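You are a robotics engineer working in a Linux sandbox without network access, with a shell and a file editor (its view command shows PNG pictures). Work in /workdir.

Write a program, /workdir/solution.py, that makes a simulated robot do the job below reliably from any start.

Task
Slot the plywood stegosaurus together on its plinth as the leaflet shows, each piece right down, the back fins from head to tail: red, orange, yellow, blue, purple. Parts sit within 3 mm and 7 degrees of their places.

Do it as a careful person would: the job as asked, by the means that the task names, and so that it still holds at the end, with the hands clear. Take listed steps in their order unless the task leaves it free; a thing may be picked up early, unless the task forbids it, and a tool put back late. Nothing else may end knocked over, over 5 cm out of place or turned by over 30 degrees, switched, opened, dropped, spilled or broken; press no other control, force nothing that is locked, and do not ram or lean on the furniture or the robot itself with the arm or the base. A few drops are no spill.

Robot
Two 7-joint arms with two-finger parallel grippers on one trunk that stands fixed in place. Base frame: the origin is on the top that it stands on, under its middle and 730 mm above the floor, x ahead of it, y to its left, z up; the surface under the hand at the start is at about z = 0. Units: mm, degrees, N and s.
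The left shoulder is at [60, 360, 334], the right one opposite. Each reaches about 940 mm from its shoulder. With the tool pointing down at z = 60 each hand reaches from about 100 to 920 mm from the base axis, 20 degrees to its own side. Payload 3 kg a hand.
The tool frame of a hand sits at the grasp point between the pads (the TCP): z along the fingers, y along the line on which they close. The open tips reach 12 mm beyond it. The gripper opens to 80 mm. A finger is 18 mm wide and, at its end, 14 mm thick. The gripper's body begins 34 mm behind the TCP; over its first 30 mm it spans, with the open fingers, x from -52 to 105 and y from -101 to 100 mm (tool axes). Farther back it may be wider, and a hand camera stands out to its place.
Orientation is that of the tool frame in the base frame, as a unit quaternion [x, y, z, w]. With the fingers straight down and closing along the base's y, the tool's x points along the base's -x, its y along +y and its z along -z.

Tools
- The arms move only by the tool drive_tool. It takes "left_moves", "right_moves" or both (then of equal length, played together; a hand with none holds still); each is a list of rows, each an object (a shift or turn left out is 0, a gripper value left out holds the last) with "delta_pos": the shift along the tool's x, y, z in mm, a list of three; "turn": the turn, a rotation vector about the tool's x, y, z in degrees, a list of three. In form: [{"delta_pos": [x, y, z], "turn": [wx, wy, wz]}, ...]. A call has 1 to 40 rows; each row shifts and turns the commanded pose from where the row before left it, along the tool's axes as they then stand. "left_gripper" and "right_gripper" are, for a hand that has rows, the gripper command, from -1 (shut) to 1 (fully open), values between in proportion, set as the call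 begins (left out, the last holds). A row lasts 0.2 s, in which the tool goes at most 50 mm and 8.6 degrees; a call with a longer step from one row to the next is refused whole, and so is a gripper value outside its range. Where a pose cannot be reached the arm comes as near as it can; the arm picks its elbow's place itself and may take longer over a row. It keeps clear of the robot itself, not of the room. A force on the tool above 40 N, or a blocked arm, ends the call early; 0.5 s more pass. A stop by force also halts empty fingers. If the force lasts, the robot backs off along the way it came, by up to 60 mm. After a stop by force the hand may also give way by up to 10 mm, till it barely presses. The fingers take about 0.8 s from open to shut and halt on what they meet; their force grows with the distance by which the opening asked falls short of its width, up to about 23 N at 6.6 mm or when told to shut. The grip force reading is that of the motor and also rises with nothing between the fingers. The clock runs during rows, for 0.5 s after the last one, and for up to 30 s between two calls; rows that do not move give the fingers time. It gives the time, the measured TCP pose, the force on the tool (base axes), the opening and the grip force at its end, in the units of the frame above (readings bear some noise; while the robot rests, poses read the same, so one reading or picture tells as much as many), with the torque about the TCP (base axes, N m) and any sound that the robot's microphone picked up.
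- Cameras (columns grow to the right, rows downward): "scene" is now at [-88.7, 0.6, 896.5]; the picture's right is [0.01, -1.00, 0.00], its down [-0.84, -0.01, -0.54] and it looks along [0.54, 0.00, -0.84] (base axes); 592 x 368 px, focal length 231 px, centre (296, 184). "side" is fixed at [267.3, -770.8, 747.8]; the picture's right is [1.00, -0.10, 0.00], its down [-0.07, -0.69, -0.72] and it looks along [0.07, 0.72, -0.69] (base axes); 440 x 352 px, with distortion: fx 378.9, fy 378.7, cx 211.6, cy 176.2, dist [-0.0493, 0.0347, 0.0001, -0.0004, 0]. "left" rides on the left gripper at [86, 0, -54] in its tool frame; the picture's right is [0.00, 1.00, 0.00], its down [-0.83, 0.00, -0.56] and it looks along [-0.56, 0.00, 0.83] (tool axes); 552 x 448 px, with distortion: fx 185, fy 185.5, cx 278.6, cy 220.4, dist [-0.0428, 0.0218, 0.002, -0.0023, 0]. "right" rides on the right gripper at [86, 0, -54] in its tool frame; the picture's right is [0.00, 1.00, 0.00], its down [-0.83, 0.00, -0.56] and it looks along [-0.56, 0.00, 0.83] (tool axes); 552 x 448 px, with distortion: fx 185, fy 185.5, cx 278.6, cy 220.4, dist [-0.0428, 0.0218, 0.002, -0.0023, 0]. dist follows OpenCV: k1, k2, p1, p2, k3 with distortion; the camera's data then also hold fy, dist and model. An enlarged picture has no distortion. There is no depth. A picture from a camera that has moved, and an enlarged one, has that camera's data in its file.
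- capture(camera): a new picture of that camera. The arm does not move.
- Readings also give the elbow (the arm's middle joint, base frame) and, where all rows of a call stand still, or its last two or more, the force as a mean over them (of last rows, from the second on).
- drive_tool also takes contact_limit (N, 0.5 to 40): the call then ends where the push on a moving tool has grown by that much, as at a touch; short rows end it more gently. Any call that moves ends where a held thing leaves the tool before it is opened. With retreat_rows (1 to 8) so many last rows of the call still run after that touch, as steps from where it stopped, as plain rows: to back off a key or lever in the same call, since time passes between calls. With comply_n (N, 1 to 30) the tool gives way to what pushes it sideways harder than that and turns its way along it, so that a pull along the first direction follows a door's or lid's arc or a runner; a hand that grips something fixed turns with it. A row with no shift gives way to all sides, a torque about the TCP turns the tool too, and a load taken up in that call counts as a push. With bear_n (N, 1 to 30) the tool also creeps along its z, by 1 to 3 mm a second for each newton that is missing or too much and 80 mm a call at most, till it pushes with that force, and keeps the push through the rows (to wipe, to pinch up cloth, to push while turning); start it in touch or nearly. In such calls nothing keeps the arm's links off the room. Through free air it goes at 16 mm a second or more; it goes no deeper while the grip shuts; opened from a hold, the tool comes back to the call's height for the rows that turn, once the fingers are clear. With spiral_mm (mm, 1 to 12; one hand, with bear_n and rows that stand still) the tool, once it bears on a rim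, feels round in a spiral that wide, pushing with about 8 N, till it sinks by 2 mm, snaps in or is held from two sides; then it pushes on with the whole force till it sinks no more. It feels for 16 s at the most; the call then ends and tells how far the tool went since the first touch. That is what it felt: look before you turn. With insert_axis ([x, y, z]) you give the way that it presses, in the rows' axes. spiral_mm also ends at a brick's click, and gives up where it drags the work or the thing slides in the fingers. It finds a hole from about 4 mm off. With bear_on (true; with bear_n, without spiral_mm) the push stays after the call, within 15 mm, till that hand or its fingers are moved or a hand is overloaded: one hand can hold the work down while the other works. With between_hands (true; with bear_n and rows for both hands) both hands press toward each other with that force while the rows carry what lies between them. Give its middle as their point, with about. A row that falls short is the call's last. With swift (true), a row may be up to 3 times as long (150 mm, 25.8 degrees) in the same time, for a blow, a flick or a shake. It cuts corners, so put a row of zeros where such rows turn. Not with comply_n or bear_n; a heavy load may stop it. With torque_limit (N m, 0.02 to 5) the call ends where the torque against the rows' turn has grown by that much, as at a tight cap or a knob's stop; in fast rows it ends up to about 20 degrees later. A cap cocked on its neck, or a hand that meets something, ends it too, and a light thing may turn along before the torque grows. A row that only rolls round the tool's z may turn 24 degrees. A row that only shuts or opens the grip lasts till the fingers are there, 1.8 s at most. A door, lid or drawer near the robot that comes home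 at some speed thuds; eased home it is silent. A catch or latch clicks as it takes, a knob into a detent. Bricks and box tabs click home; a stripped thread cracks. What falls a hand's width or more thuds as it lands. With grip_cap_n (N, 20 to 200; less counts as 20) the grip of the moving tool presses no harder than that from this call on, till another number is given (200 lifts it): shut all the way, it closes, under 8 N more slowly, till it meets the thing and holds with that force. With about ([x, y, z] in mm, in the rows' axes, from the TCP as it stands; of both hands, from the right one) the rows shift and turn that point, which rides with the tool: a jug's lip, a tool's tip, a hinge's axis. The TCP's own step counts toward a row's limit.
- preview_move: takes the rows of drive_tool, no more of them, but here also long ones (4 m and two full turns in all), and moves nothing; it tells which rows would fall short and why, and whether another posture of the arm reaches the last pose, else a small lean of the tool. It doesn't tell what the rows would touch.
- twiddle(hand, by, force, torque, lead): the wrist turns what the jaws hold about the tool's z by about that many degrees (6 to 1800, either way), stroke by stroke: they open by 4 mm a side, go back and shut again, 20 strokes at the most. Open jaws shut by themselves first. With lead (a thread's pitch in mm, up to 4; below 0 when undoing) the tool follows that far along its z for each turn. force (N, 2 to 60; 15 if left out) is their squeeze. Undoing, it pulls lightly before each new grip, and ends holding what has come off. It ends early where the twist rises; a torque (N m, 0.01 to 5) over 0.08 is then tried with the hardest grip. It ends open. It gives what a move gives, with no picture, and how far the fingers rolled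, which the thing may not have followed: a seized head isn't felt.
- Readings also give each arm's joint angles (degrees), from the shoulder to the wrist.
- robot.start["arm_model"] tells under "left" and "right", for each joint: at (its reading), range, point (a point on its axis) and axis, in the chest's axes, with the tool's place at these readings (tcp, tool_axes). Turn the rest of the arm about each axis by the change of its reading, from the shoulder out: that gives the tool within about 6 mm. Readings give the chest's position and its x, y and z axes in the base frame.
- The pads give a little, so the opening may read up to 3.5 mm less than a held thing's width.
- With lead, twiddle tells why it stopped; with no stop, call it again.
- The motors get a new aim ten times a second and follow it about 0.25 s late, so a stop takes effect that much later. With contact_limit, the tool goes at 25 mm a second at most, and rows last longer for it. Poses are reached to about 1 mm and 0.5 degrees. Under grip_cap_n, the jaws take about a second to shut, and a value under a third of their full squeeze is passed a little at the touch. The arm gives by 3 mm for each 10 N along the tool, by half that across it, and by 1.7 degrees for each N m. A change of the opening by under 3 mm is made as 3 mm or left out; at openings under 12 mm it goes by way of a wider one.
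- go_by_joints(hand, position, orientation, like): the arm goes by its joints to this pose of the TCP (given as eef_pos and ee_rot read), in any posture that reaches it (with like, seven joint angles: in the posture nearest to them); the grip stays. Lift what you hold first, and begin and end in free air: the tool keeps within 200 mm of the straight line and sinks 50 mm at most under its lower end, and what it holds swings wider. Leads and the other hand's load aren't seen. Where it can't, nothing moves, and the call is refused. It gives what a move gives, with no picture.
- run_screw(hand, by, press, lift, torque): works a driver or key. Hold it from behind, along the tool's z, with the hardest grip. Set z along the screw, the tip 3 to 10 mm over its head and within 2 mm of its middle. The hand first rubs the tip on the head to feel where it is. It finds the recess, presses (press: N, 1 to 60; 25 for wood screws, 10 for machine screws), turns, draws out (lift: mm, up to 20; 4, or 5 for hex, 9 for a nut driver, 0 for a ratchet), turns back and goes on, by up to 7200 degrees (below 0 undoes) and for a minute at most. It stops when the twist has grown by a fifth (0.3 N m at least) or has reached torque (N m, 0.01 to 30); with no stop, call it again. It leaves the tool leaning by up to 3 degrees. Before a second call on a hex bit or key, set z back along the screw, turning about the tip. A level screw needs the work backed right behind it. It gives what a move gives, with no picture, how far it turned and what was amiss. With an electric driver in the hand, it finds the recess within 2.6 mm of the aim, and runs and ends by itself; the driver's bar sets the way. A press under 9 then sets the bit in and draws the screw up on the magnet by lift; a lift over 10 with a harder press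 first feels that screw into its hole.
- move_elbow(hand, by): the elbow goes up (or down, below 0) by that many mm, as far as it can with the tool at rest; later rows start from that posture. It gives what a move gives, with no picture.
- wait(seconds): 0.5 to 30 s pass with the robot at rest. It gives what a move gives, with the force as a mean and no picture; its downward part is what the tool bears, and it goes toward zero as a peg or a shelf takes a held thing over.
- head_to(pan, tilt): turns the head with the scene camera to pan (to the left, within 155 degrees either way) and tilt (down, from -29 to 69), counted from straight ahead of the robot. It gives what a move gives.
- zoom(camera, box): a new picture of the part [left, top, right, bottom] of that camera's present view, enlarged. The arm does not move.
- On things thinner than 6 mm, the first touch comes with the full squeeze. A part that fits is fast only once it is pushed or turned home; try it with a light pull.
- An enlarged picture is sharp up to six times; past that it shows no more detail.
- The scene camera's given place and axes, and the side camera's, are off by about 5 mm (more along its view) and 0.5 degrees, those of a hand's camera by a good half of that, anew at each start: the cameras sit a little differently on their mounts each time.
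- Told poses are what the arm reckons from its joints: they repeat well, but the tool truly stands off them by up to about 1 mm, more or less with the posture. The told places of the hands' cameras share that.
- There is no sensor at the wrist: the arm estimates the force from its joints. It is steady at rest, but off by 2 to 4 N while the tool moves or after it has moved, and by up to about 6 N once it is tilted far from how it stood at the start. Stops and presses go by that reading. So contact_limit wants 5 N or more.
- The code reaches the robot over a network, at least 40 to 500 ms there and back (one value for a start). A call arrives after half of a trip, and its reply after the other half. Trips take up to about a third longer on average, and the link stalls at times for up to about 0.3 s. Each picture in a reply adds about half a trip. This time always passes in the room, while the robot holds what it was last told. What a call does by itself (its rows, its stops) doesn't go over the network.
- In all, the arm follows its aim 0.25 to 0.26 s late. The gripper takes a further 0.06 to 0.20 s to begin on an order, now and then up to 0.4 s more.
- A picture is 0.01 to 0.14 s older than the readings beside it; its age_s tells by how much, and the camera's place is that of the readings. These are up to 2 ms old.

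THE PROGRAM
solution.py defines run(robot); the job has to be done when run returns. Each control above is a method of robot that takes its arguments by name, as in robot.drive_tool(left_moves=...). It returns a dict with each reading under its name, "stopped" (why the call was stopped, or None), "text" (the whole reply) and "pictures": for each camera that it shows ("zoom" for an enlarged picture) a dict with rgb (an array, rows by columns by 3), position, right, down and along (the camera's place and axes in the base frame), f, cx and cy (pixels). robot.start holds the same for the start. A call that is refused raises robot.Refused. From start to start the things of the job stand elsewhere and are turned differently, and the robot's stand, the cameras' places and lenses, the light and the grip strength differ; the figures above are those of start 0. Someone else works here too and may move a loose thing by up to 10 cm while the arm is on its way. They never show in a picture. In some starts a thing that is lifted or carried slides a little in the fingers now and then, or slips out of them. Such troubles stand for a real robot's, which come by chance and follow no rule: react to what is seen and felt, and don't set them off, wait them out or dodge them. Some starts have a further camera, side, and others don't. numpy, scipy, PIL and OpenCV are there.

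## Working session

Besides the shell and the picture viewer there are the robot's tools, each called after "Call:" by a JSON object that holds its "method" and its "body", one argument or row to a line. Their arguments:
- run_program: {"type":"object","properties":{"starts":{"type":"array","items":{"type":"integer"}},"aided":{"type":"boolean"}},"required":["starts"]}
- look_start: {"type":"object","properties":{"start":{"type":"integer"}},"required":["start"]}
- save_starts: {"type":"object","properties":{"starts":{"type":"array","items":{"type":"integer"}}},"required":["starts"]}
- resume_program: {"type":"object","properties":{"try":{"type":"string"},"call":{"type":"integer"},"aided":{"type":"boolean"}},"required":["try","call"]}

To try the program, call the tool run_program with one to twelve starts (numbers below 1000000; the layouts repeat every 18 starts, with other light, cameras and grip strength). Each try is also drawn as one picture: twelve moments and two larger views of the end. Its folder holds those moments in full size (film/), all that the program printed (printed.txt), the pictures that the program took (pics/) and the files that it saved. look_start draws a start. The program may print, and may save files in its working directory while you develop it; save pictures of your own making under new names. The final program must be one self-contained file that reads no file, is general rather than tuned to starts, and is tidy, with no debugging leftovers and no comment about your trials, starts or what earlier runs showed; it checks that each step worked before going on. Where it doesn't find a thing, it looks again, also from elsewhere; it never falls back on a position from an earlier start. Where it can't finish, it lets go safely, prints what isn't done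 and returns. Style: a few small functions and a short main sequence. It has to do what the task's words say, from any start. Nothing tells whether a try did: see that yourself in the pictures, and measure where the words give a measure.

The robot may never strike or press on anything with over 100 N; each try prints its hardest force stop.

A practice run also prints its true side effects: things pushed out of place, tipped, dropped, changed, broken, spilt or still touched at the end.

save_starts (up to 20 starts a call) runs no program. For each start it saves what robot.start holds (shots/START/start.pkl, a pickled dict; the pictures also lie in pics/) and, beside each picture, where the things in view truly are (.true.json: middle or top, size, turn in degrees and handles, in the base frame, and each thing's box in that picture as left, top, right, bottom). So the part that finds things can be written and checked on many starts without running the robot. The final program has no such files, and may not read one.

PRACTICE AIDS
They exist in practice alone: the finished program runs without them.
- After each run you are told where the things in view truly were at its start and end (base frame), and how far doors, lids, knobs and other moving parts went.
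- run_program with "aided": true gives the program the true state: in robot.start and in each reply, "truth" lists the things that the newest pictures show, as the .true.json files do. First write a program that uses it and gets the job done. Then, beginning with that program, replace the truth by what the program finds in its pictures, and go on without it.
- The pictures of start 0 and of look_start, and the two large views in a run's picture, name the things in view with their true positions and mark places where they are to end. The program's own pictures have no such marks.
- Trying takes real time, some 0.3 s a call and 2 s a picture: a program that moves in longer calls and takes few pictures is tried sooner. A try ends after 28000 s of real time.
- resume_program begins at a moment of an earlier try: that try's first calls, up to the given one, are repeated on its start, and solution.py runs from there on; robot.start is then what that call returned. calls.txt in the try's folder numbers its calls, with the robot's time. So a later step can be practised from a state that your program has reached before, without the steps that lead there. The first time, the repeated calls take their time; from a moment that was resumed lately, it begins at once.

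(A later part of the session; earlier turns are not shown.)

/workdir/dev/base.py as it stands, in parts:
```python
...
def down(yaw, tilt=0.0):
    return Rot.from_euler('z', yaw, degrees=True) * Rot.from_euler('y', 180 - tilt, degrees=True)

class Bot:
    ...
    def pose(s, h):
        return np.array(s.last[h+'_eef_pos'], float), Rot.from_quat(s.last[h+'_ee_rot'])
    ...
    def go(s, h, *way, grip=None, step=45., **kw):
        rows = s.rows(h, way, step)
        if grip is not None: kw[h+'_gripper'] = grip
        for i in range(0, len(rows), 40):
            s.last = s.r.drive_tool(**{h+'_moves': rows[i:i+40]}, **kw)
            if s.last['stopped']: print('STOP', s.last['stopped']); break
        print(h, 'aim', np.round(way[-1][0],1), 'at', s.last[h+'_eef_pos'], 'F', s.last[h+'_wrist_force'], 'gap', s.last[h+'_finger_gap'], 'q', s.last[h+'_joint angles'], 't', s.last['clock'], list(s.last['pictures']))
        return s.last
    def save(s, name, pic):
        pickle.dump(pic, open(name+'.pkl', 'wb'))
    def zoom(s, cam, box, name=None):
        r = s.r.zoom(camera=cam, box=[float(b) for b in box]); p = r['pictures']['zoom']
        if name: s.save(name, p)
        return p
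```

```bash
cd /workdir; ls -R runs/002_start0; cat runs/002_start0/calls.txt | cut -c1-200
```

```text
runs/002_start0:
calls.txt
film
film.png
fins.pkl
l1.pkl
leaflet.pkl
legs.pkl
mid.pkl
pics
printed.txt
solution.py

runs/002_start0/film:
00_0s.png
01_0s.png
02_5s.png
03_5s.png
04_5s.png
05_5s.png
06_10s.png
07_10s.png
08_10s.png
09_10s.png
10_10s.png
11_10s.png

runs/002_start0/pics:
000_left.json
000_left.png
000_right.json
000_right.png
000_scene.json
000_scene.png
000_side.json
000_side.png
002_scene.json
002_scene.png
003_zoom.json
003_zoom.png
004_zoom.json
004_zoom.png
005_zoom.json
005_zoom.png
006_zoom.json
006_zoom.png
008_left.json
008_left.png
009_zoom.json
009_zoom.png
011_left.json
011_left.png
014_left.json
014_left.png
1 4.5 s drive_tool
2 4.6 s capture
3 4.7 s zoom
4 4.8 s zoom
5 4.8 s zoom
6 4.9 s zoom
7 6.8 s drive_tool
8 6.8 s capture
9 6.9 s zoom
10 8.9 s drive_tool
11 9.0 s capture
12 10.3 s drive_tool
13 10.3 s capture
```

```bash
cd /workdir; cat > dev/mont.py <<'EOF'
import sys,cv2,numpy as np
out=sys.argv[1]; cols=int(sys.argv[2]); sc=float(sys.argv[3]); fs=sys.argv[4:]
ims=[cv2.imread(f) for f in fs]
H=max(i.shape[0] for i in ims); W=max(i.shape[1] for i in ims)
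rows=(len(ims)+cols-1)//cols
M=np.zeros((rows*H,cols*W,3),np.uint8)
for k,i in enumerate(ims):
    i=i.copy(); cv2.putText(i,'/'.join(fs[k].split('/')[-1:])[:-4],(3,12),0,.45,(255,0,255),1)
    M[k//cols*H:k//cols*H+i.shape[0],k%cols*W:k%cols*W+i.shape[1]]=i
cv2.imwrite(out,cv2.resize(M,None,fx=sc,fy=sc,interpolation=cv2.INTER_CUBIC if sc>1 else cv2.INTER_AREA))
EOF
P=runs/002_start0/pics; python3 dev/mont.py pics/m.png 2 1.5 $P/00[3-6]_zoom.png; python3 dev/mont.py pics/m2.png 2 1.5 $P/008_left.png $P/009_zoom.png $P/011_left.png $P/014_left.png
```

```text
(no output)
```

View /workdir/pics/m.png

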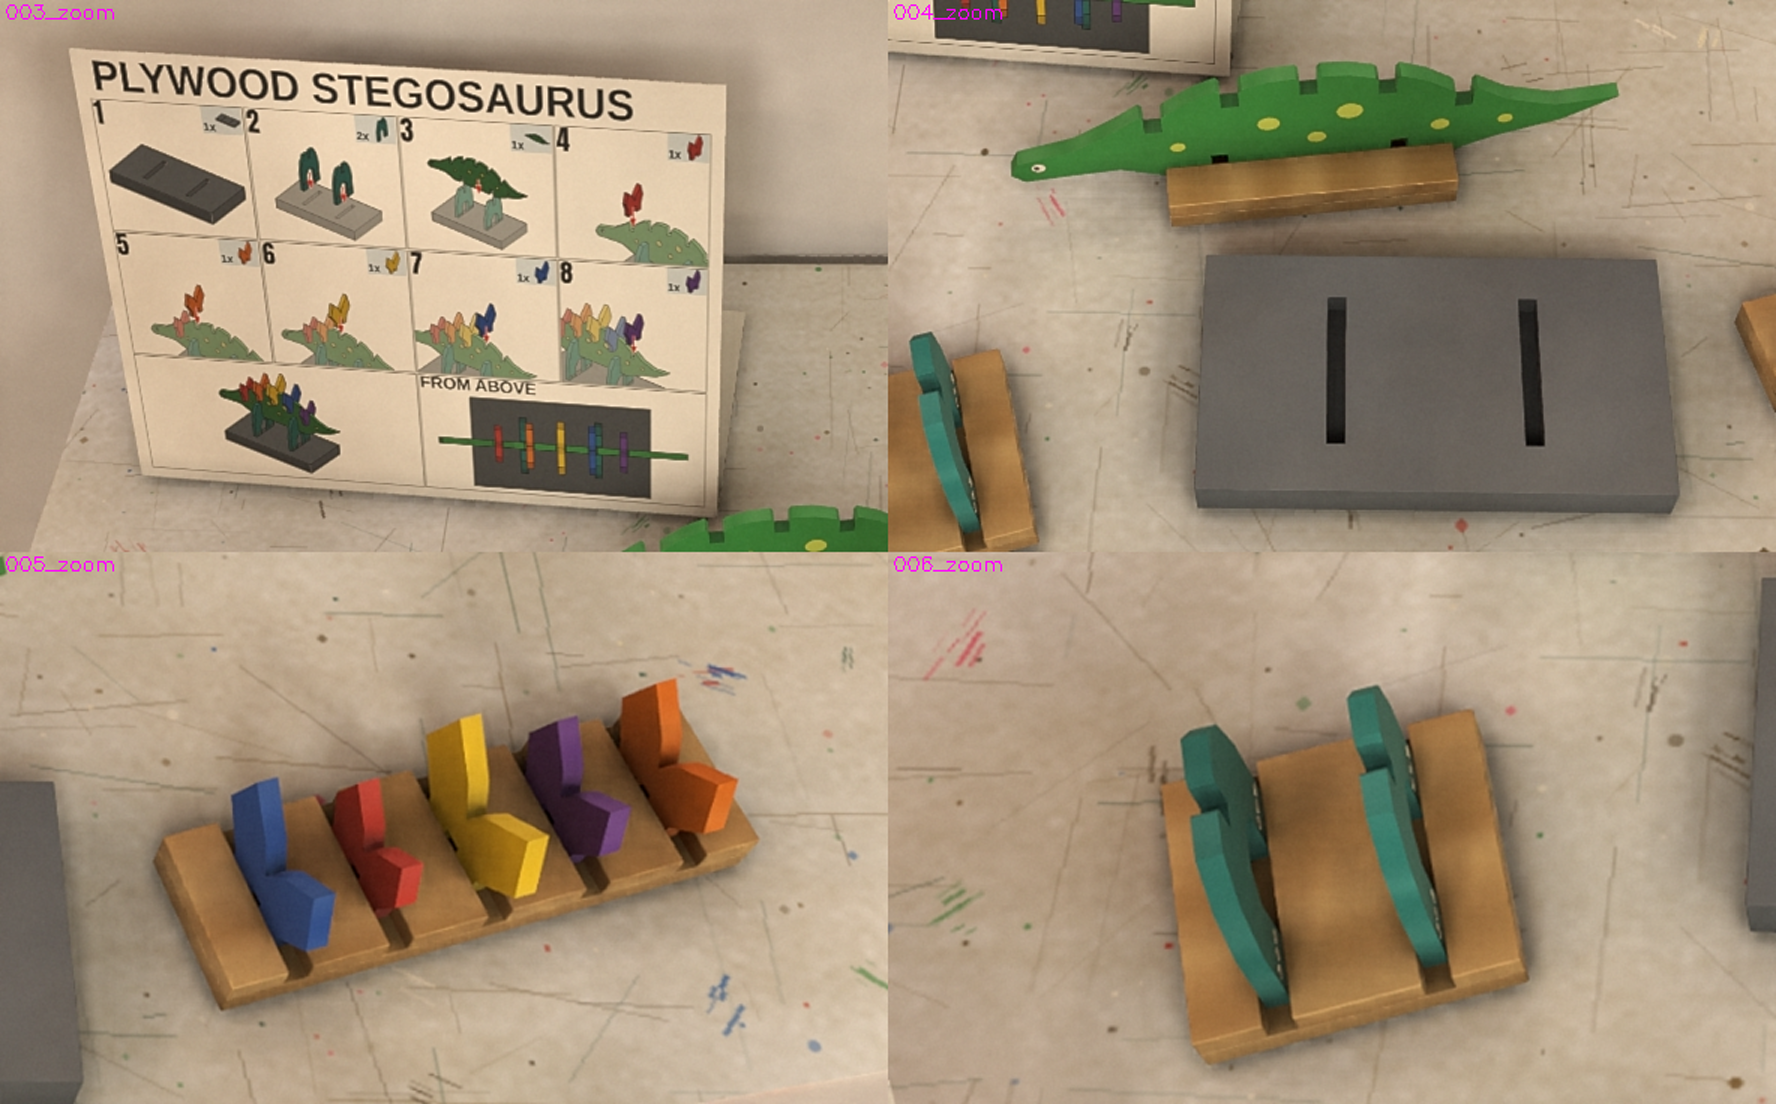

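View /workdir/pics/m2.png

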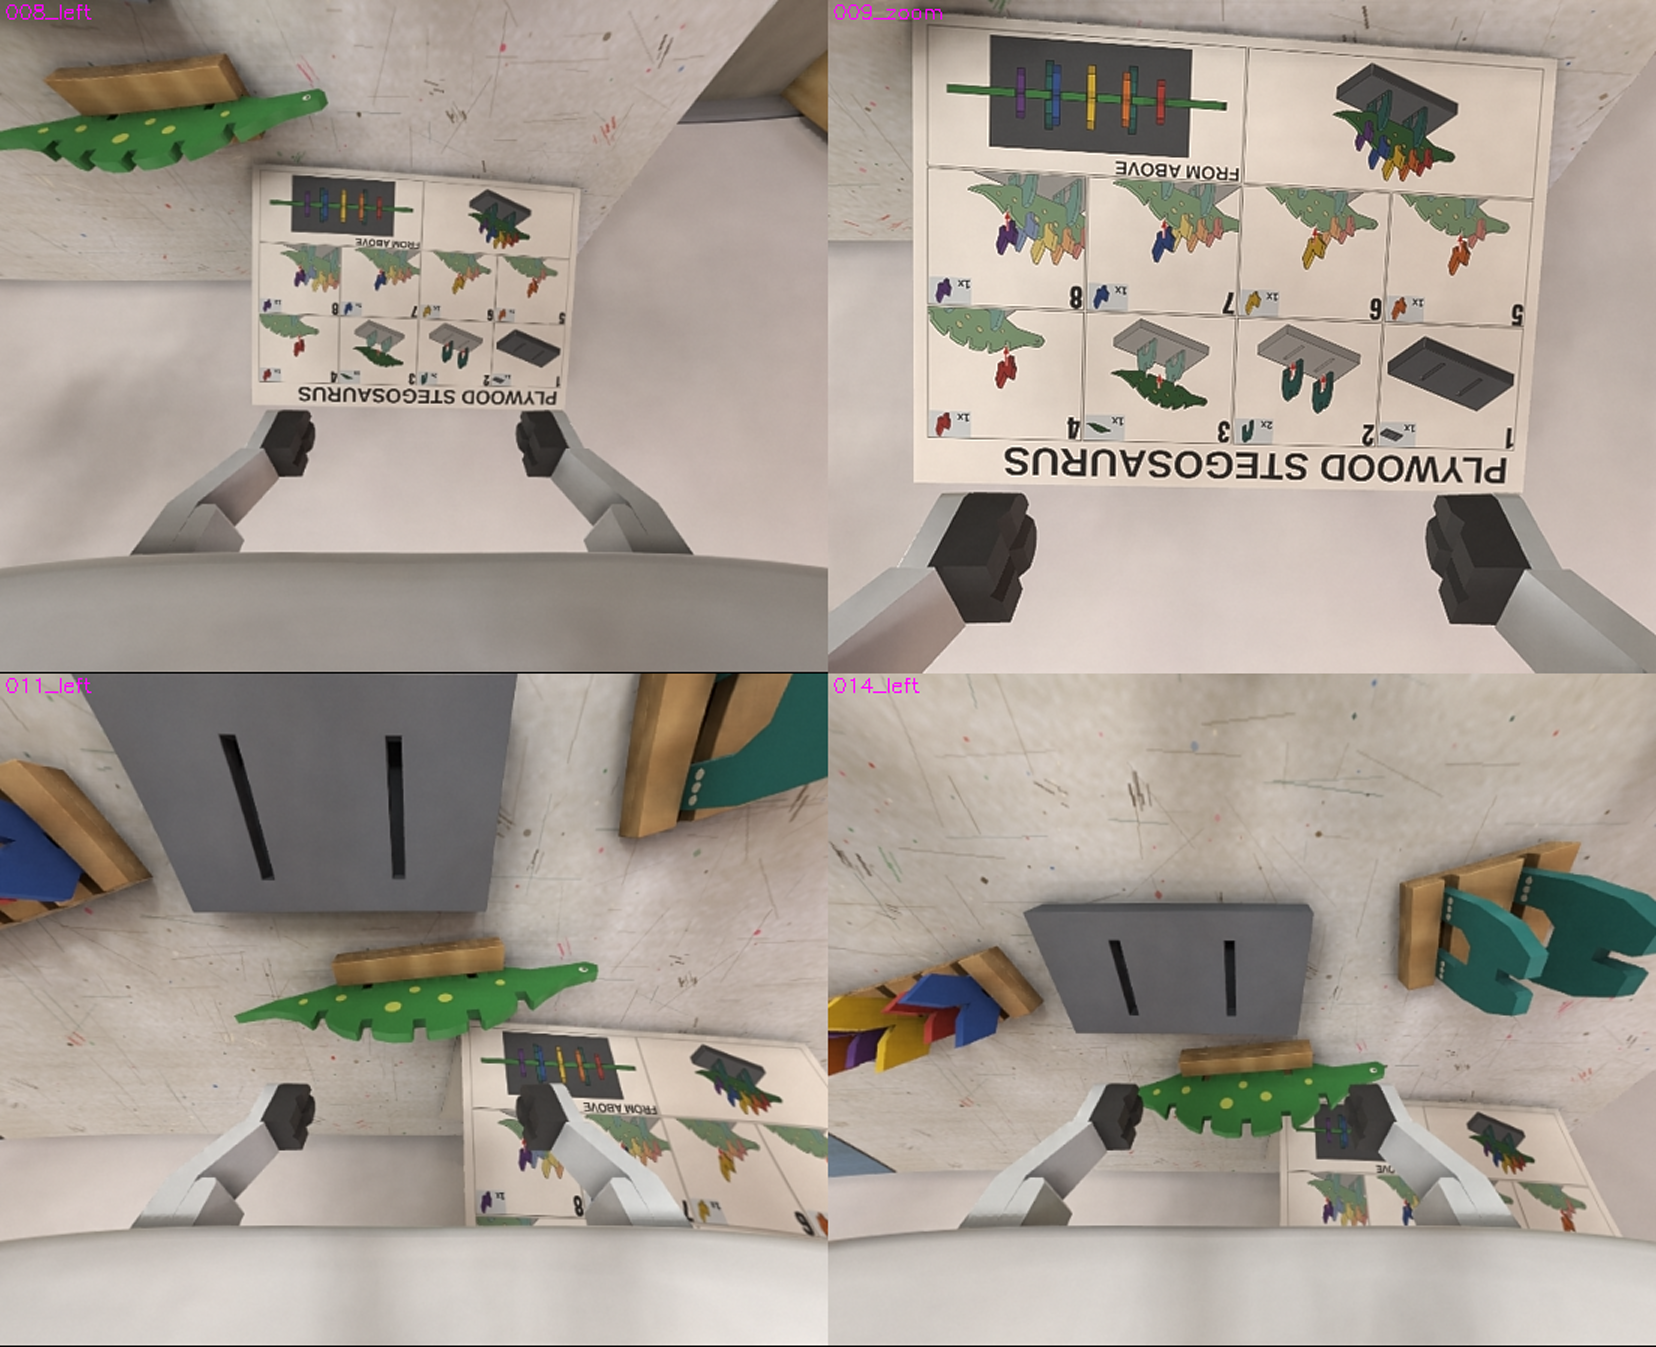

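```bash
cd /workdir; cat >> dev/base.py <<'EOF'
    def cam(s, h):
        p, R = s.pose(h)
        C = np.array([[0,1,0],[-0.8278,0,-0.561],[-0.561,0,0.8278]])
        return p+R.apply([86.4,0,-54.5]), R.apply(C)
    def zoom_on(s, h, c, rad, name=None):
        o, A = s.cam(h)
        v = A@(np.array(c, float)-o); x = v[:2]/v[2]; r2 = x@x
        u = x*(1-0.0428*r2+0.0218*r2*r2)*185+[278.6,220.4]
        w = max(46, 185*rad/v[2]*np.sqrt(1+r2)); hh = w*448/552
        u = np.clip(u, [w,hh], [552-w,448-hh]) if w < 276 else np.array([276,224])
        w = min(w,276); hh=min(hh,224)
        p = s.zoom(h, [u[0]-w,u[1]-hh,u[0]+w,u[1]+hh])
        p['tool'] = (s.last[h+'_eef_pos'], s.last[h+'_ee_rot']); p['hand']=h
        if name: s.save(name, p)
        return p
    def view(s, h, c, yaw, elev, dist, tilt=None):
        tilt = max(0, 56-elev) if tilt is None else tilt
        R = down(yaw, tilt)
        d = Rot.from_euler('z', yaw, degrees=True).apply([np.cos(np.radians(elev)),0,-np.sin(np.radians(elev))])
        return np.array(c)-d*dist-R.apply([86.4,0,-54.5]), R
    def truth(s, name):
        return [t for t in s.r.start['truth'] if t['name'].startswith(name)]
EOF
cat dev/base.py > solution.py; cat >> solution.py <<'EOF'

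def run(robot):
    b = Bot(robot)
    print(robot.start['truth'])
    b.go('left', ([500, 37, 400], down(0)), ([400, 100, 300], down(0)))
    k = 0
    c = [290,-50,30]
    for yaw, el, d in [(0,75,200),(0,50,220),(-45,60,200),(-90,60,200),(-135,60,200),(45,60,200),(90,60,200)]:
        way = [b.view('left', c, yaw, el, d)]
        if yaw == 45: way = [b.view('left', c, -45, el, d)]+way
        b.go('left', *way)
        b.zoom_on('left', c, 135, f'pl{k}'); b.zoom_on('left', [290,0,30], 55, f'pls{k}'); k += 1
    c = [426,14,65]; k = 0
    b.go('left', ([350, 0, 250], down(0)))
    for yaw, el, d in [(7,30,200),(7,60,200),(-30,45,200),(7,85,200)]:
        b.go('left', b.view('left', c, yaw, el, d))
        b.zoom_on('left', c, 185, f'bo{k}'); b.zoom_on('left', c, 60, f'bos{k}'); k += 1
    c = [246,191,70]; k = 0
    b.go('left', ([350, 0, 250], down(40)))
    for yaw, el, d in [(106,30,220),(106,60,200),(60,55,200),(16,70,200)]:
        b.go('left', b.view('left', c, yaw, el, d))
        b.zoom_on('left', c, 75, f'le{k}'); k += 1
    b.go('left', ([350, 400, 400], down(0)))
    c = [308,-252,50]; k = 0
    for yaw, el, d in [(-73,30,200),(-73,55,180),(-30,55,180),(17,70,180)]:
        b.go('right', b.view('right', c, yaw, el, d))
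        b.zoom_on('right', c, 65, f'fi{k}'); k += 1
EOF
```

```text
(no output)
```

Call:
{"method": "run_program", "body": {
  "starts": [0],
  "aided": true
}}

```text
start 0: the program ran to its end; ended at 51 s after 53 calls; force stops 0; side effects: none; picture: runs/003_start0/film.png
truly, at the start (base frame, mm): leg piece middle [231.0, 245.0, 62.0], turned 16.0 degrees; leg piece middle [246.0, 191.0, 62.0], turned 16.0 degrees; stegosaurus body middle [426.0, 14.0, 57.0], turned -83.0 degrees; red back fin middle [321.0, -295.0, 38.0], turned 17.0 degrees; orange back fin middle [359.0, -421.0, 42.0], turned 17.0 degrees; yellow back fin middle [333.0, -337.0, 46.0], turned 17.0 degrees; blue back fin middle [308.0, -252.0, 44.0], turned 17.0 degrees; purple back fin middle [346.0, -379.0, 40.0], turned 17.0 degrees; stegosaurus leaflet middle [597.0, 265.0, 133.0], turned -94.0 degrees; fin rack middle [333.0, -337.0, 12.0], turned -73.0 degrees; body rack middle [426.0, 16.0, 12.0], turned 7.0 degrees
truly, at the end (base frame, mm): leg piece middle [231.0, 245.0, 62.0], turned 16.0 degrees; leg piece middle [246.0, 191.0, 62.0], turned 16.0 degrees; stegosaurus body middle [426.0, 14.0, 57.0], turned -83.0 degrees; red back fin middle [321.0, -295.0, 38.0], turned 17.0 degrees; orange back fin middle [359.0, -421.0, 42.0], turned 17.0 degrees; yellow back fin middle [333.0, -337.0, 46.0], turned 17.0 degrees; blue back fin middle [308.0, -252.0, 44.0], turned 17.0 degrees; purple back fin middle [346.0, -379.0, 40.0], turned 17.0 degrees; fin rack middle [333.0, -337.0, 12.0], turned -73.0 degrees; slate plinth middle [290.0, -50.0, 15.0], turned -90.0 degrees; body rack middle [426.0, 16.0, 12.0], turned 7.0 degrees; stegosaurus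 leaflet middle [597.0, 265.0, 133.0], turned -94.0 degrees; leg rack middle [238.0, 218.0, 12.0], turned -74.0 degrees
48.7] at [299.8, -39.6, 149.1] F [-1.0, -0.2, 1.5] gap 79.9 q [34.5, 5.3, 24.1, 144.0, -4.0, 31.3, -73.1] t 12.6 []
left aim [280.4 -59.6 148.7] at [280.7, -59.9, 149.4] F [1.1, 0.2, 2.2] gap 79.9 q [46.2, 6.1, 15.8, 142.6, -3.3, 31.4, 110.1] t 18.2 []
left aim [290.  -63.6 148.7] at [289.6, -64.3, 148.4] F [1.8, -0.8, 1.4] gap 79.9 q [139.3, 31.4, -75.3, 137.7, 46.9, 43.9, 118.6] t 20.6 []
left aim [350   0 250] at [350.2, -0.0, 250.7] F [-0.3, -0.4, -0.1] gap 79.9 q [158.4, 25.1, -108.6, 139.5, 30.1, 53.2, 28.7] t 23.8 []
left aim [354.9   5.3 153.9] at [355.4, 5.7, 154.1] F [1.9, -3.0, 0.9] gap 79.9 q [145.1, 38.6, -78.9, 150.2, 39.4, 19.4, 40.9] t 25.3 []
left aim [412.5  12.3 183.7] at [412.0, 12.1, 183.3] F [1.3, -1.1, 1.5] gap 79.9 q [123.5, 22.6, -78.2, 136.2, 33.6, 43.8, 27.8] t 26.9 []
left aim [386.   37.1 169.4] at [386.3, 37.2, 169.3] F [1.2, -2.8, 0.3] gap 79.9 q [142.3, 12.3, -92.6, 151.1, 23.6, 20.8, -0.8] t 28.7 []
left aim [494.5  22.4 209.7] at [493.6, 23.1, 210.5] F [1.7, -0.9, 0.1] gap 79.9 q [105.1, 25.7, -69.8, 124.4, 31.9, 50.8, 22.9] t 31.2 []
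left aim [350   0 250] at [349.5, -0.3, 249.7] F [1.4, 0.0, 0.9] gap 79.9 q [153.0, 34.1, -104.1, 138.8, 39.7, 57.3, 62.3] t 33.0 []
left aim [270.5 105.5 168.9] at [273.3, 101.3, 172.8] F [1.2, -1.2, 1.5] gap 79.9 q [152.0, 61.3, -94.8, 147.3, 46.6, 79.6, 116.9] t 35.4 []
left aim [249.7 177.9 188.7] at [250.2, 178.2, 188.9] F [0.5, -0.6, 0.6] gap 79.9 q [163.9, 95.7, -104.9, 171.3, 76.2, 97.9, 98.0] t 36.8 []
left aim [232.3 167.3 180.8] at [246.8, 174.6, 187.1] F [0.9, 0.3, 0.8] gap 79.9 q [163.7, 98.7, -103.8, 170.8, 77.2, 101.1, 83.1] t 38.0 []
left aim [263.3 196.  203.4] at [263.5, 195.2, 203.3] F [-0.6, -2.0, 0.2] gap 79.9 q [162.7, 85.2, -111.4, 171.5, 68.1, 88.4, 6.6] t 40.7 []
left aim [350 400 400] at [348.4, 401.3, 399.2] F [-0.2, -0.4, 0.7] gap 79.9 q [126.1, 61.2, -148.0, 149.5, 27.7, 87.9, -37.8] t 42.9 []
right aim [ 287.  -183.5  138.9] at [286.9, -183.1, 138.8] F [0.0, 0.3, -0.3] gap 79.9 q [-8.3, -28.3, 66.2, 167.9, 6.7, 40.3, 119.1] t 45.5 []
right aim [ 303.3 -236.8  144.5] at [303.3, -237.5, 144.8] F [0.2, 0.2, -0.9] gap 79.9 q [-20.5, -45.6, 67.1, 173.8, 61.0, 48.0, 60.4] t 47.0 []
right aim [ 294.2 -244.   144.5] at [294.8, -243.2, 143.8] F [-0.6, 0.2, -0.8] gap 79.9 q [-28.2, -82.3, 83.7, 173.9, 82.7, 81.7, 8.1] t 48.8 []
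right aim [ 331.8 -244.7  164.6] at [331.9, -245.0, 164.6] F [0.2, -0.4, -0.7] gap 79.9 q [-38.9, -73.1, 77.8, 167.5, 74.7, 76.4, -43.6] t 50.7 []
```

```bash
cd /workdir; cat > dev/pm.py <<'EOF'
import sys,cv2,numpy as np,pickle
out=sys.argv[1]; cols=int(sys.argv[2]); sc=float(sys.argv[3]); fs=sys.argv[4:]
ims=[pickle.load(open(f,'rb'))['rgb'][::-1,::-1,::-1] for f in fs]
H=max(i.shape[0] for i in ims); W=max(i.shape[1] for i in ims)
rows=(len(ims)+cols-1)//cols
M=np.zeros((rows*H,cols*W,3),np.uint8)
for k,i in enumerate(ims):
    i=i.copy(); cv2.putText(i,fs[k].split('/')[-1][:-4],(3,12),0,.45,(255,0,255),1)
    M[k//cols*H:k//cols*H+i.shape[0],k%cols*W:k%cols*W+i.shape[1]]=i
cv2.imwrite(out,cv2.resize(M,None,fx=sc,fy=sc,interpolation=cv2.INTER_CUBIC if sc>1 else cv2.INTER_AREA))
EOF
P=runs/003_start0; python3 dev/pm.py pics/m.png 3 1.1 $P/pls0.pkl $P/pls3.pkl $P/bo0.pkl $P/bos0.pkl $P/bos3.pkl $P/le0.pkl $P/le1.pkl $P/fi0.pkl $P/fi3.pkl; head -c 2500 $P/printed.txt | tail -c 600
```

```text
148.5, -12.3, 28.4, 77.7] t 6.6 []
left aim [280.4 -40.4 148.7] at [280.7, -40.6, 148.9] F [-1.0, -1.2, 1.2] gap 79.9 q [41.3, 3.8, 19.6, 145.9, -2.9, 30.2, 18.0] t 8.7 []
left aim [290.  -36.4 148.7] at [289.7, -36.4, 148.6] F [0.7, -1.1, 0.8] gap 79.9 q [37.9, 4.2, 21.6, 145.3, -3.0, 31.2, -28.0] t 10.7 []
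left aim [299.6 -40.4 148.7] at [299.8, -39.6, 149.1] F [-1.0, -0.2, 1.5] gap 79.9 q [34.5, 5.3, 24.1, 144.0, -4.0, 31.3, -73.1] t 12.6 []
left aim [280.4 -59.6 148.7] at [280.7, -59.9, 149.4] F [1.1, 0.2, 2.2] gap 79.9 q [46.2, 6.1, 15.8, 142.6, -3.3, 31.4, 110.1] t 18.2 []
left aim [290.
```

View /workdir/pics/m.png

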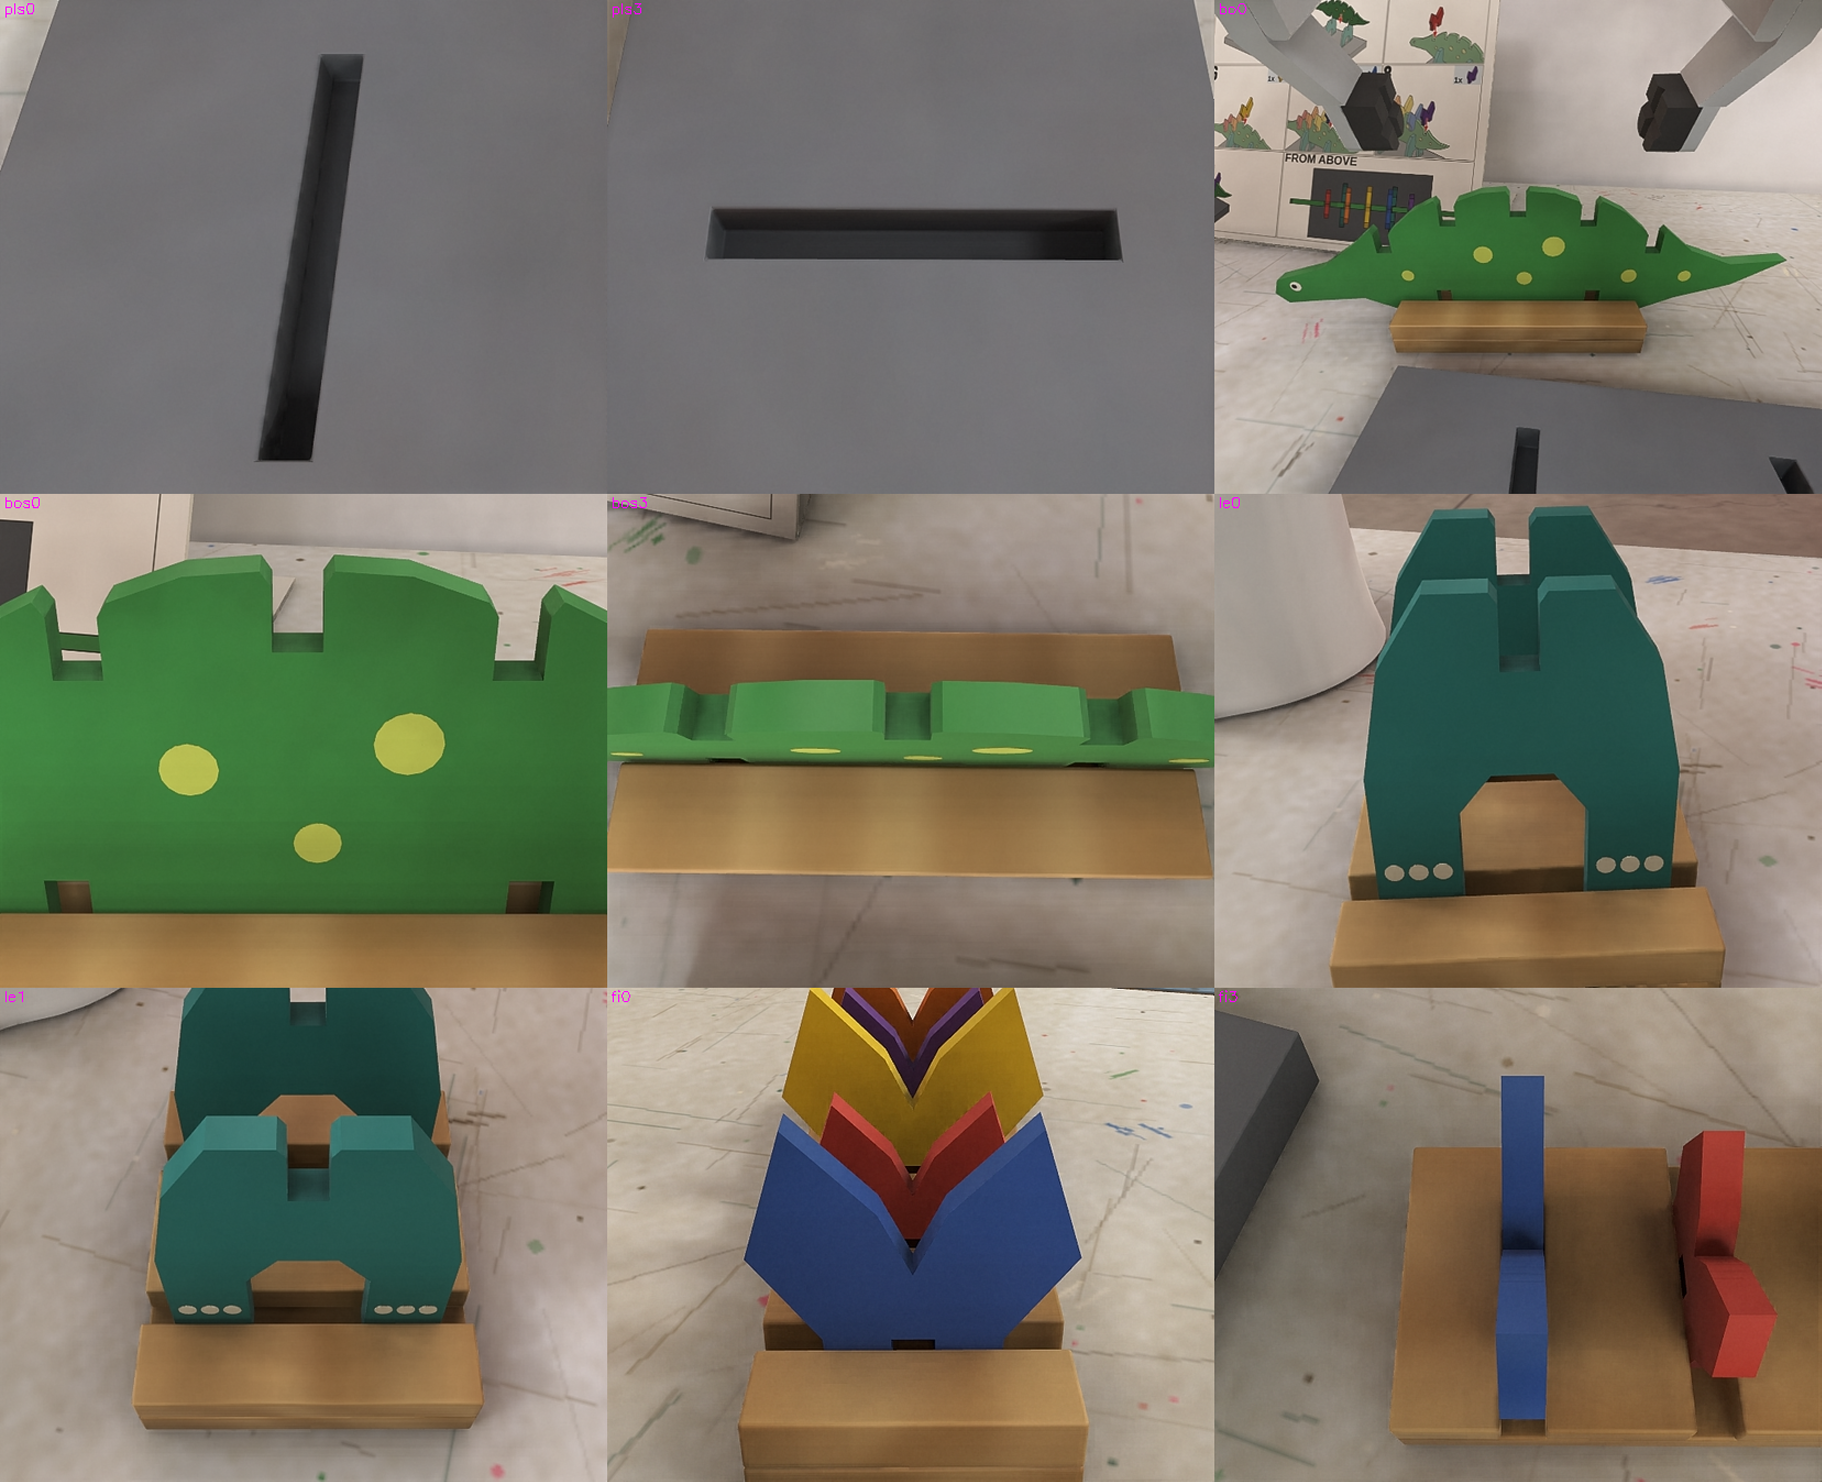

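```bash
cd /workdir; cat dev/base.py > solution.py; cat >> solution.py <<'EOF'

def G(mm): return mm/40-1
def show(b, h, o, p, yaw, name, at, off, rads):
    p = np.array(p, float)
    R = down(yaw)
    b.go(h, (p+[0,0,90], R), grip=G(28))
    b.zoom_on(h, p+[0,0,-10], 60, name+'_pre')
    b.go(h, (p, R), step=20, contact_limit=15)
    b.go(h, (p, R), grip=-1)
    b.last = b.r.wait(seconds=1); print(b.last['text'])
    b.go(h, (p+[0,0,30], R), step=10)
    b.go(h, (p+[0,0,130], R), (at[0], down(at[1])))
    b.save(name+'_own', b.r.capture(camera=h)['pictures'][h])
    b.zoom_on(h, np.array(at[0])+[0,0,-25], 60, name+'_ownz')
    for i, (d, rad) in enumerate(rads):
        b.zoom_on(o, np.array(at[0])+d, rad, f'{name}_show{i}')
    b.go(h, (p+[0,0,130], R), (p+[0,0,25], R))
    b.go(h, (p, R), step=5, contact_limit=12)
    b.go(h, (b.pose(h)[0], R), grip=G(28))
    b.last = b.r.wait(seconds=0.7)
    b.go(h, (p+[0,0,120], R))

def run(robot):
    b = Bot(robot)
    b.go('left', ([500, 37, 400], down(0)), ([420, 200, 350], down(-90, 20)), b.view('left', [380,-100,230], -90, 12, 270))
    for col in 'red orange yellow blue purple'.split():
        t = b.truth(col)[0]; a = np.radians(t['yaw']); d = np.array([np.cos(a), np.sin(a), 0])
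        p = np.array([*t['centre'][:2], 12+0.76*t['size'][2]])+d*0.3*t['size'][0]
        show(b, 'right', 'left', p, t['yaw'], col, ([400,-100,250], 0), None, [([-18,0,-15], 55)])
    b.go('left', ([420, 250, 350], down(-45, 20)), ([420, 200, 350], down(0)))
    b.go('right', ([420, -300, 350], down(45, 20)), b.view('right', [380,50,250], 90, 12, 270))
    show(b, 'left', 'right', [246+22*.96,191+22*.276,93], 16, 'leg', ([400,50,290], 0), None, [([-22,0,-32], 70), ([-22,0,-65], 50)])
    show(b, 'left', 'right', [426-20*.122,14+20*.99,85], -83, 'body', ([380,50,280], 0), None, [([x,0,-25], 60) for x in (-110,-50,20,90,150)]+[([20,0,-25],190)])
EOF
```

```text
(no output)
```

Call:
{"method": "run_program", "body": {
  "starts": [0],
  "aided": true
}}

```text
start 0: the program ran to its end; ended at 165 s after 114 calls; force stops 0; side effects: none; picture: runs/004_start0/film.png
truly, at the start (base frame, mm): leg piece middle [231.0, 245.0, 62.0], turned 16.0 degrees; leg piece middle [246.0, 191.0, 62.0], turned 16.0 degrees; stegosaurus body middle [426.0, 14.0, 57.0], turned -83.0 degrees; red back fin middle [321.0, -295.0, 38.0], turned 17.0 degrees; orange back fin middle [359.0, -421.0, 42.0], turned 17.0 degrees; yellow back fin middle [333.0, -337.0, 46.0], turned 17.0 degrees; blue back fin middle [308.0, -252.0, 44.0], turned 17.0 degrees; purple back fin middle [346.0, -379.0, 40.0], turned 17.0 degrees; stegosaurus leaflet middle [597.0, 265.0, 133.0], turned -94.0 degrees; fin rack middle [333.0, -337.0, 12.0], turned -73.0 degrees; body rack middle [426.0, 16.0, 12.0], turned 7.0 degrees
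truly, at the end (base frame, mm): leg piece middle [231.0, 245.0, 62.0], turned 16.0 degrees; leg piece middle [246.0, 190.0, 62.0], turned 16.0 degrees; stegosaurus body middle [425.0, 14.0, 57.0], turned -83.0 degrees; red back fin middle [321.0, -296.0, 38.0], turned 17.0 degrees; orange back fin middle [360.0, -422.0, 42.0], turned 17.0 degrees; yellow back fin middle [334.0, -337.0, 46.0], turned 17.0 degrees; blue back fin middle [307.0, -254.0, 44.0], turned 17.0 degrees; purple back fin middle [348.0, -379.0, 40.0], turned 17.0 degrees; body rack middle [425.0, 16.0, 12.0], turned 7.0 degrees; slate plinth middle [290.0, -50.0, 15.0], turned -90.0 degrees; stegosaurus leaflet middle [597.0, 265.0, 133.0], turned -94.0 degrees; leg rack middle [239.0, 218.0, 12.0], turned -74.0 degrees; fin rack middle [334.0, -338.0, 12.0], turned -73.0 degrees
93.4] at [267.2, 196.5, 93.4] F [1.3, -0.4, 1.8] gap 28.0 q [-22.4, -64.6, 93.1, 172.0, 89.1, 64.5, 2.3] t 138.2 []
left aim [267.1 197.1 213. ] at [266.3, 197.5, 213.0] F [1.7, -2.5, 1.2] gap 28.0 q [-13.5, -76.2, 62.6, 171.8, 61.2, 79.9, 10.1] t 140.6 []
left aim [423.6  33.8 175. ] at [424.0, 32.9, 174.2] F [-0.2, 0.3, 1.3] gap 28.0 q [-54.9, -42.3, 96.1, 134.7, 54.6, 55.5, -79.0] t 143.7 []
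left aim [423.6  33.8  85. ] at [423.5, 34.0, 85.5] F [1.8, -1.3, 2.1] gap 28.0 q [-65.9, -47.1, 112.3, 133.9, 66.3, 47.5, -84.4] t 147.9 []
left aim [423.6  33.8  85. ] at [423.5, 33.6, 85.3] F [-0.5, -0.5, 5.9] gap 9.0 q [-65.9, -47.1, 112.4, 133.9, 66.3, 47.5, -84.6] t 149.2 []
clock: 150.8
left_eef_pos: [423.4, 33.9, 85.3]
left_ee_rot: [0.663, 0.749, 0.001, 0.001]
left_wrist_force: [-0.1, -0.1, 5.5]
left_mean force: [-0.3, -0.38, 5.83]
left_ft_torque: [-0.23, 0.08, -0.05]
left_finger_gap: 9.0
left_gripper_force: 22.9
left_joint angles: [-66.0, -47.1, 112.4, 133.9, 66.3, 47.5, -84.6]
left_elbow: [26.8, 98.0, 526.0]
right_eef_pos: [380.2, -114.7, 327.5]
right_ee_rot: [-0.655, 0.657, 0.264, 0.264]
right_wrist_force: [1.3, -0.4, -1.8]
right_mean force: [1.26, -0.48, -1.78]
right_ft_torque: [0.21, 0.16, -0.05]
right_finger_gap: 28.0
right_gripper_force: 0.1
right_joint angles: [13.3, -33.0, 11.5, 157.3, 62.1, 53.7, -104.6]
right_elbow: [-45.0, -367.9, 642.9]
chest position: [-0.0, 0.0, 334.0]
chest axes: [[1.0, 0.0, 0.0], [0.0, 1.0, 0.0], [0.0, 0.0, 1.0]]
head pan, tilt: [0.4, 57.5]
left aim [423.6  33.8 115. ] at [423.8, 33.9, 114.7] F [0.1, -0.3, 0.3] gap 9.0 q [-62.7, -44.8, 107.3, 134.5, 61.9, 49.9, -82.4] t 151.9 []
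left aim [380  50 280] at [378.8, 49.0, 279.9] F [0.5, -0.9, -1.4] gap 9.0 q [-39.5, -60.3, 72.1, 137.1, 57.2, 79.6, 2.2] t 155.3 []
left aim [423.6  33.8 110. ] at [424.6, 34.4, 109.6] F [0.2, -1.1, 0.3] gap 9.0 q [-63.3, -45.0, 108.4, 134.6, 62.3, 48.9, -82.8] t 159.4 []
STOP stopped in row 5 (left hand): the force on the tool changed by as much as was asked; the commanded pose now lies on the row's line, as far along as the tool got
left aim [423.6  33.8  85. ] at [424.9, 34.1, 97.2] F [-0.5, 0.3, 2.4] gap 9.0 q [-65.1, -45.5, 110.8, 134.3, 64.2, 47.7, -83.9] t 160.9 []
left aim [424.9  34.1  97.2] at [424.1, 34.2, 97.1] F [1.4, -1.6, 2.0] gap 28.0 q [-65.3, -45.3, 110.8, 134.2, 64.0, 48.2, -83.9] t 162.2 []
left aim [423.6  33.8 205. ] at [423.1, 33.5, 205.1] F [1.5, -1.6, 0.4] gap 28.0 q [-50.9, -41.3, 90.3, 134.4, 50.8, 58.4, -76.2] t 164.6 []
```

```bash
cd /workdir; P=runs/004_start0; python3 dev/pm.py pics/m.png 4 0.85 $P/{red,orange,yellow,blue,purple}_show0.pkl $P/leg_show?.pkl $P/body_show?.pkl $P/red_ownz.pkl $P/leg_ownz.pkl $P/body_own.pkl; grep -E "aim|STOP" $P/printed.txt | cut -c1-170 | sed -n '1,12p'
```

```text
left aim [380.   64.1 307. ] at [379.6, 64.2, 306.2] F [2.1, 1.2, 1.2] gap 79.9 q [71.0, -31.3, -34.4, 158.5, 42.1, 25.7, -88.5] t 4.8 []
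right aim [ 336.2 -290.4  140.8] at [336.5, -290.4, 141.1] F [0.3, -0.5, -0.3] gap 28.1 q [-25.9, -31.4, 54.9, 173.6, 47.2, 35.3, -33.6] t 7.7 []
right aim [ 336.2 -290.4   50.8] at [335.7, -289.5, 50.4] F [-0.5, 0.3, -0.1] gap 28.1 q [-68.1, -37.3, 108.2, 165.5, 88.2, 35.1, -60.4] t 12.6 []
right aim [ 336.2 -290.4   50.8] at [335.9, -290.4, 50.4] F [-0.5, 0.5, 0.2] gap 9.0 q [-68.1, -37.4, 108.1, 165.5, 88.3, 35.1, -60.6] t 13.9 []
right aim [ 336.2 -290.4   80.8] at [335.9, -290.9, 80.8] F [0.4, 0.5, 0.0] gap 9.0 q [-56.8, -35.7, 94.2, 168.5, 78.9, 36.7, -54.6] t 16.8 []
right aim [ 400 -100  250] at [400.0, -99.5, 250.2] F [-0.3, 0.8, -0.3] gap 9.0 q [-41.7, -54.6, 73.7, 142.4, 55.7, 71.5, -4.1] t 19.0 []
right aim [ 336.2 -290.4   75.8] at [335.6, -290.5, 75.8] F [-0.3, 0.6, 0.0] gap 9.0 q [-58.9, -32.7, 96.6, 168.4, 78.7, 32.9, -54.5] t 21.4 []
right aim [ 336.2 -290.4   50.8] at [336.0, -290.1, 50.4] F [0.2, -0.6, -0.5] gap 9.0 q [-70.3, -33.8, 109.2, 165.5, 86.2, 31.9, -60.0] t 23.2 []
right aim [ 336.  -290.1   50.4] at [336.6, -290.1, 50.3] F [0.5, -0.9, -0.2] gap 28.0 q [-70.4, -33.9, 109.2, 165.4, 86.2, 31.9, -60.6] t 24.4 []
right aim [ 336.2 -290.4  170.8] at [336.5, -290.7, 170.9] F [0.2, 0.4, -2.1] gap 28.0 q [-35.3, -52.3, 64.8, 171.2, 59.4, 56.3, -43.1] t 27.6 []
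right aim [ 377.6 -415.3  147.6] at [376.1, -414.4, 147.6] F [0.1, -0.3, 0.0] gap 28.0 q [-65.5, -34.2, 68.7, 166.4, 53.3, 40.7, -62.9] t 29.6 []
right aim [ 377.6 -415.3   57.6] at [377.8, -415.7, 57.7] F [-1.1, 0.0, 0.9] gap 28.0 q [-115.7, -17.8, 121.8, 162.7, 62.6, 17.0, -71.0] t 33.8 []
```

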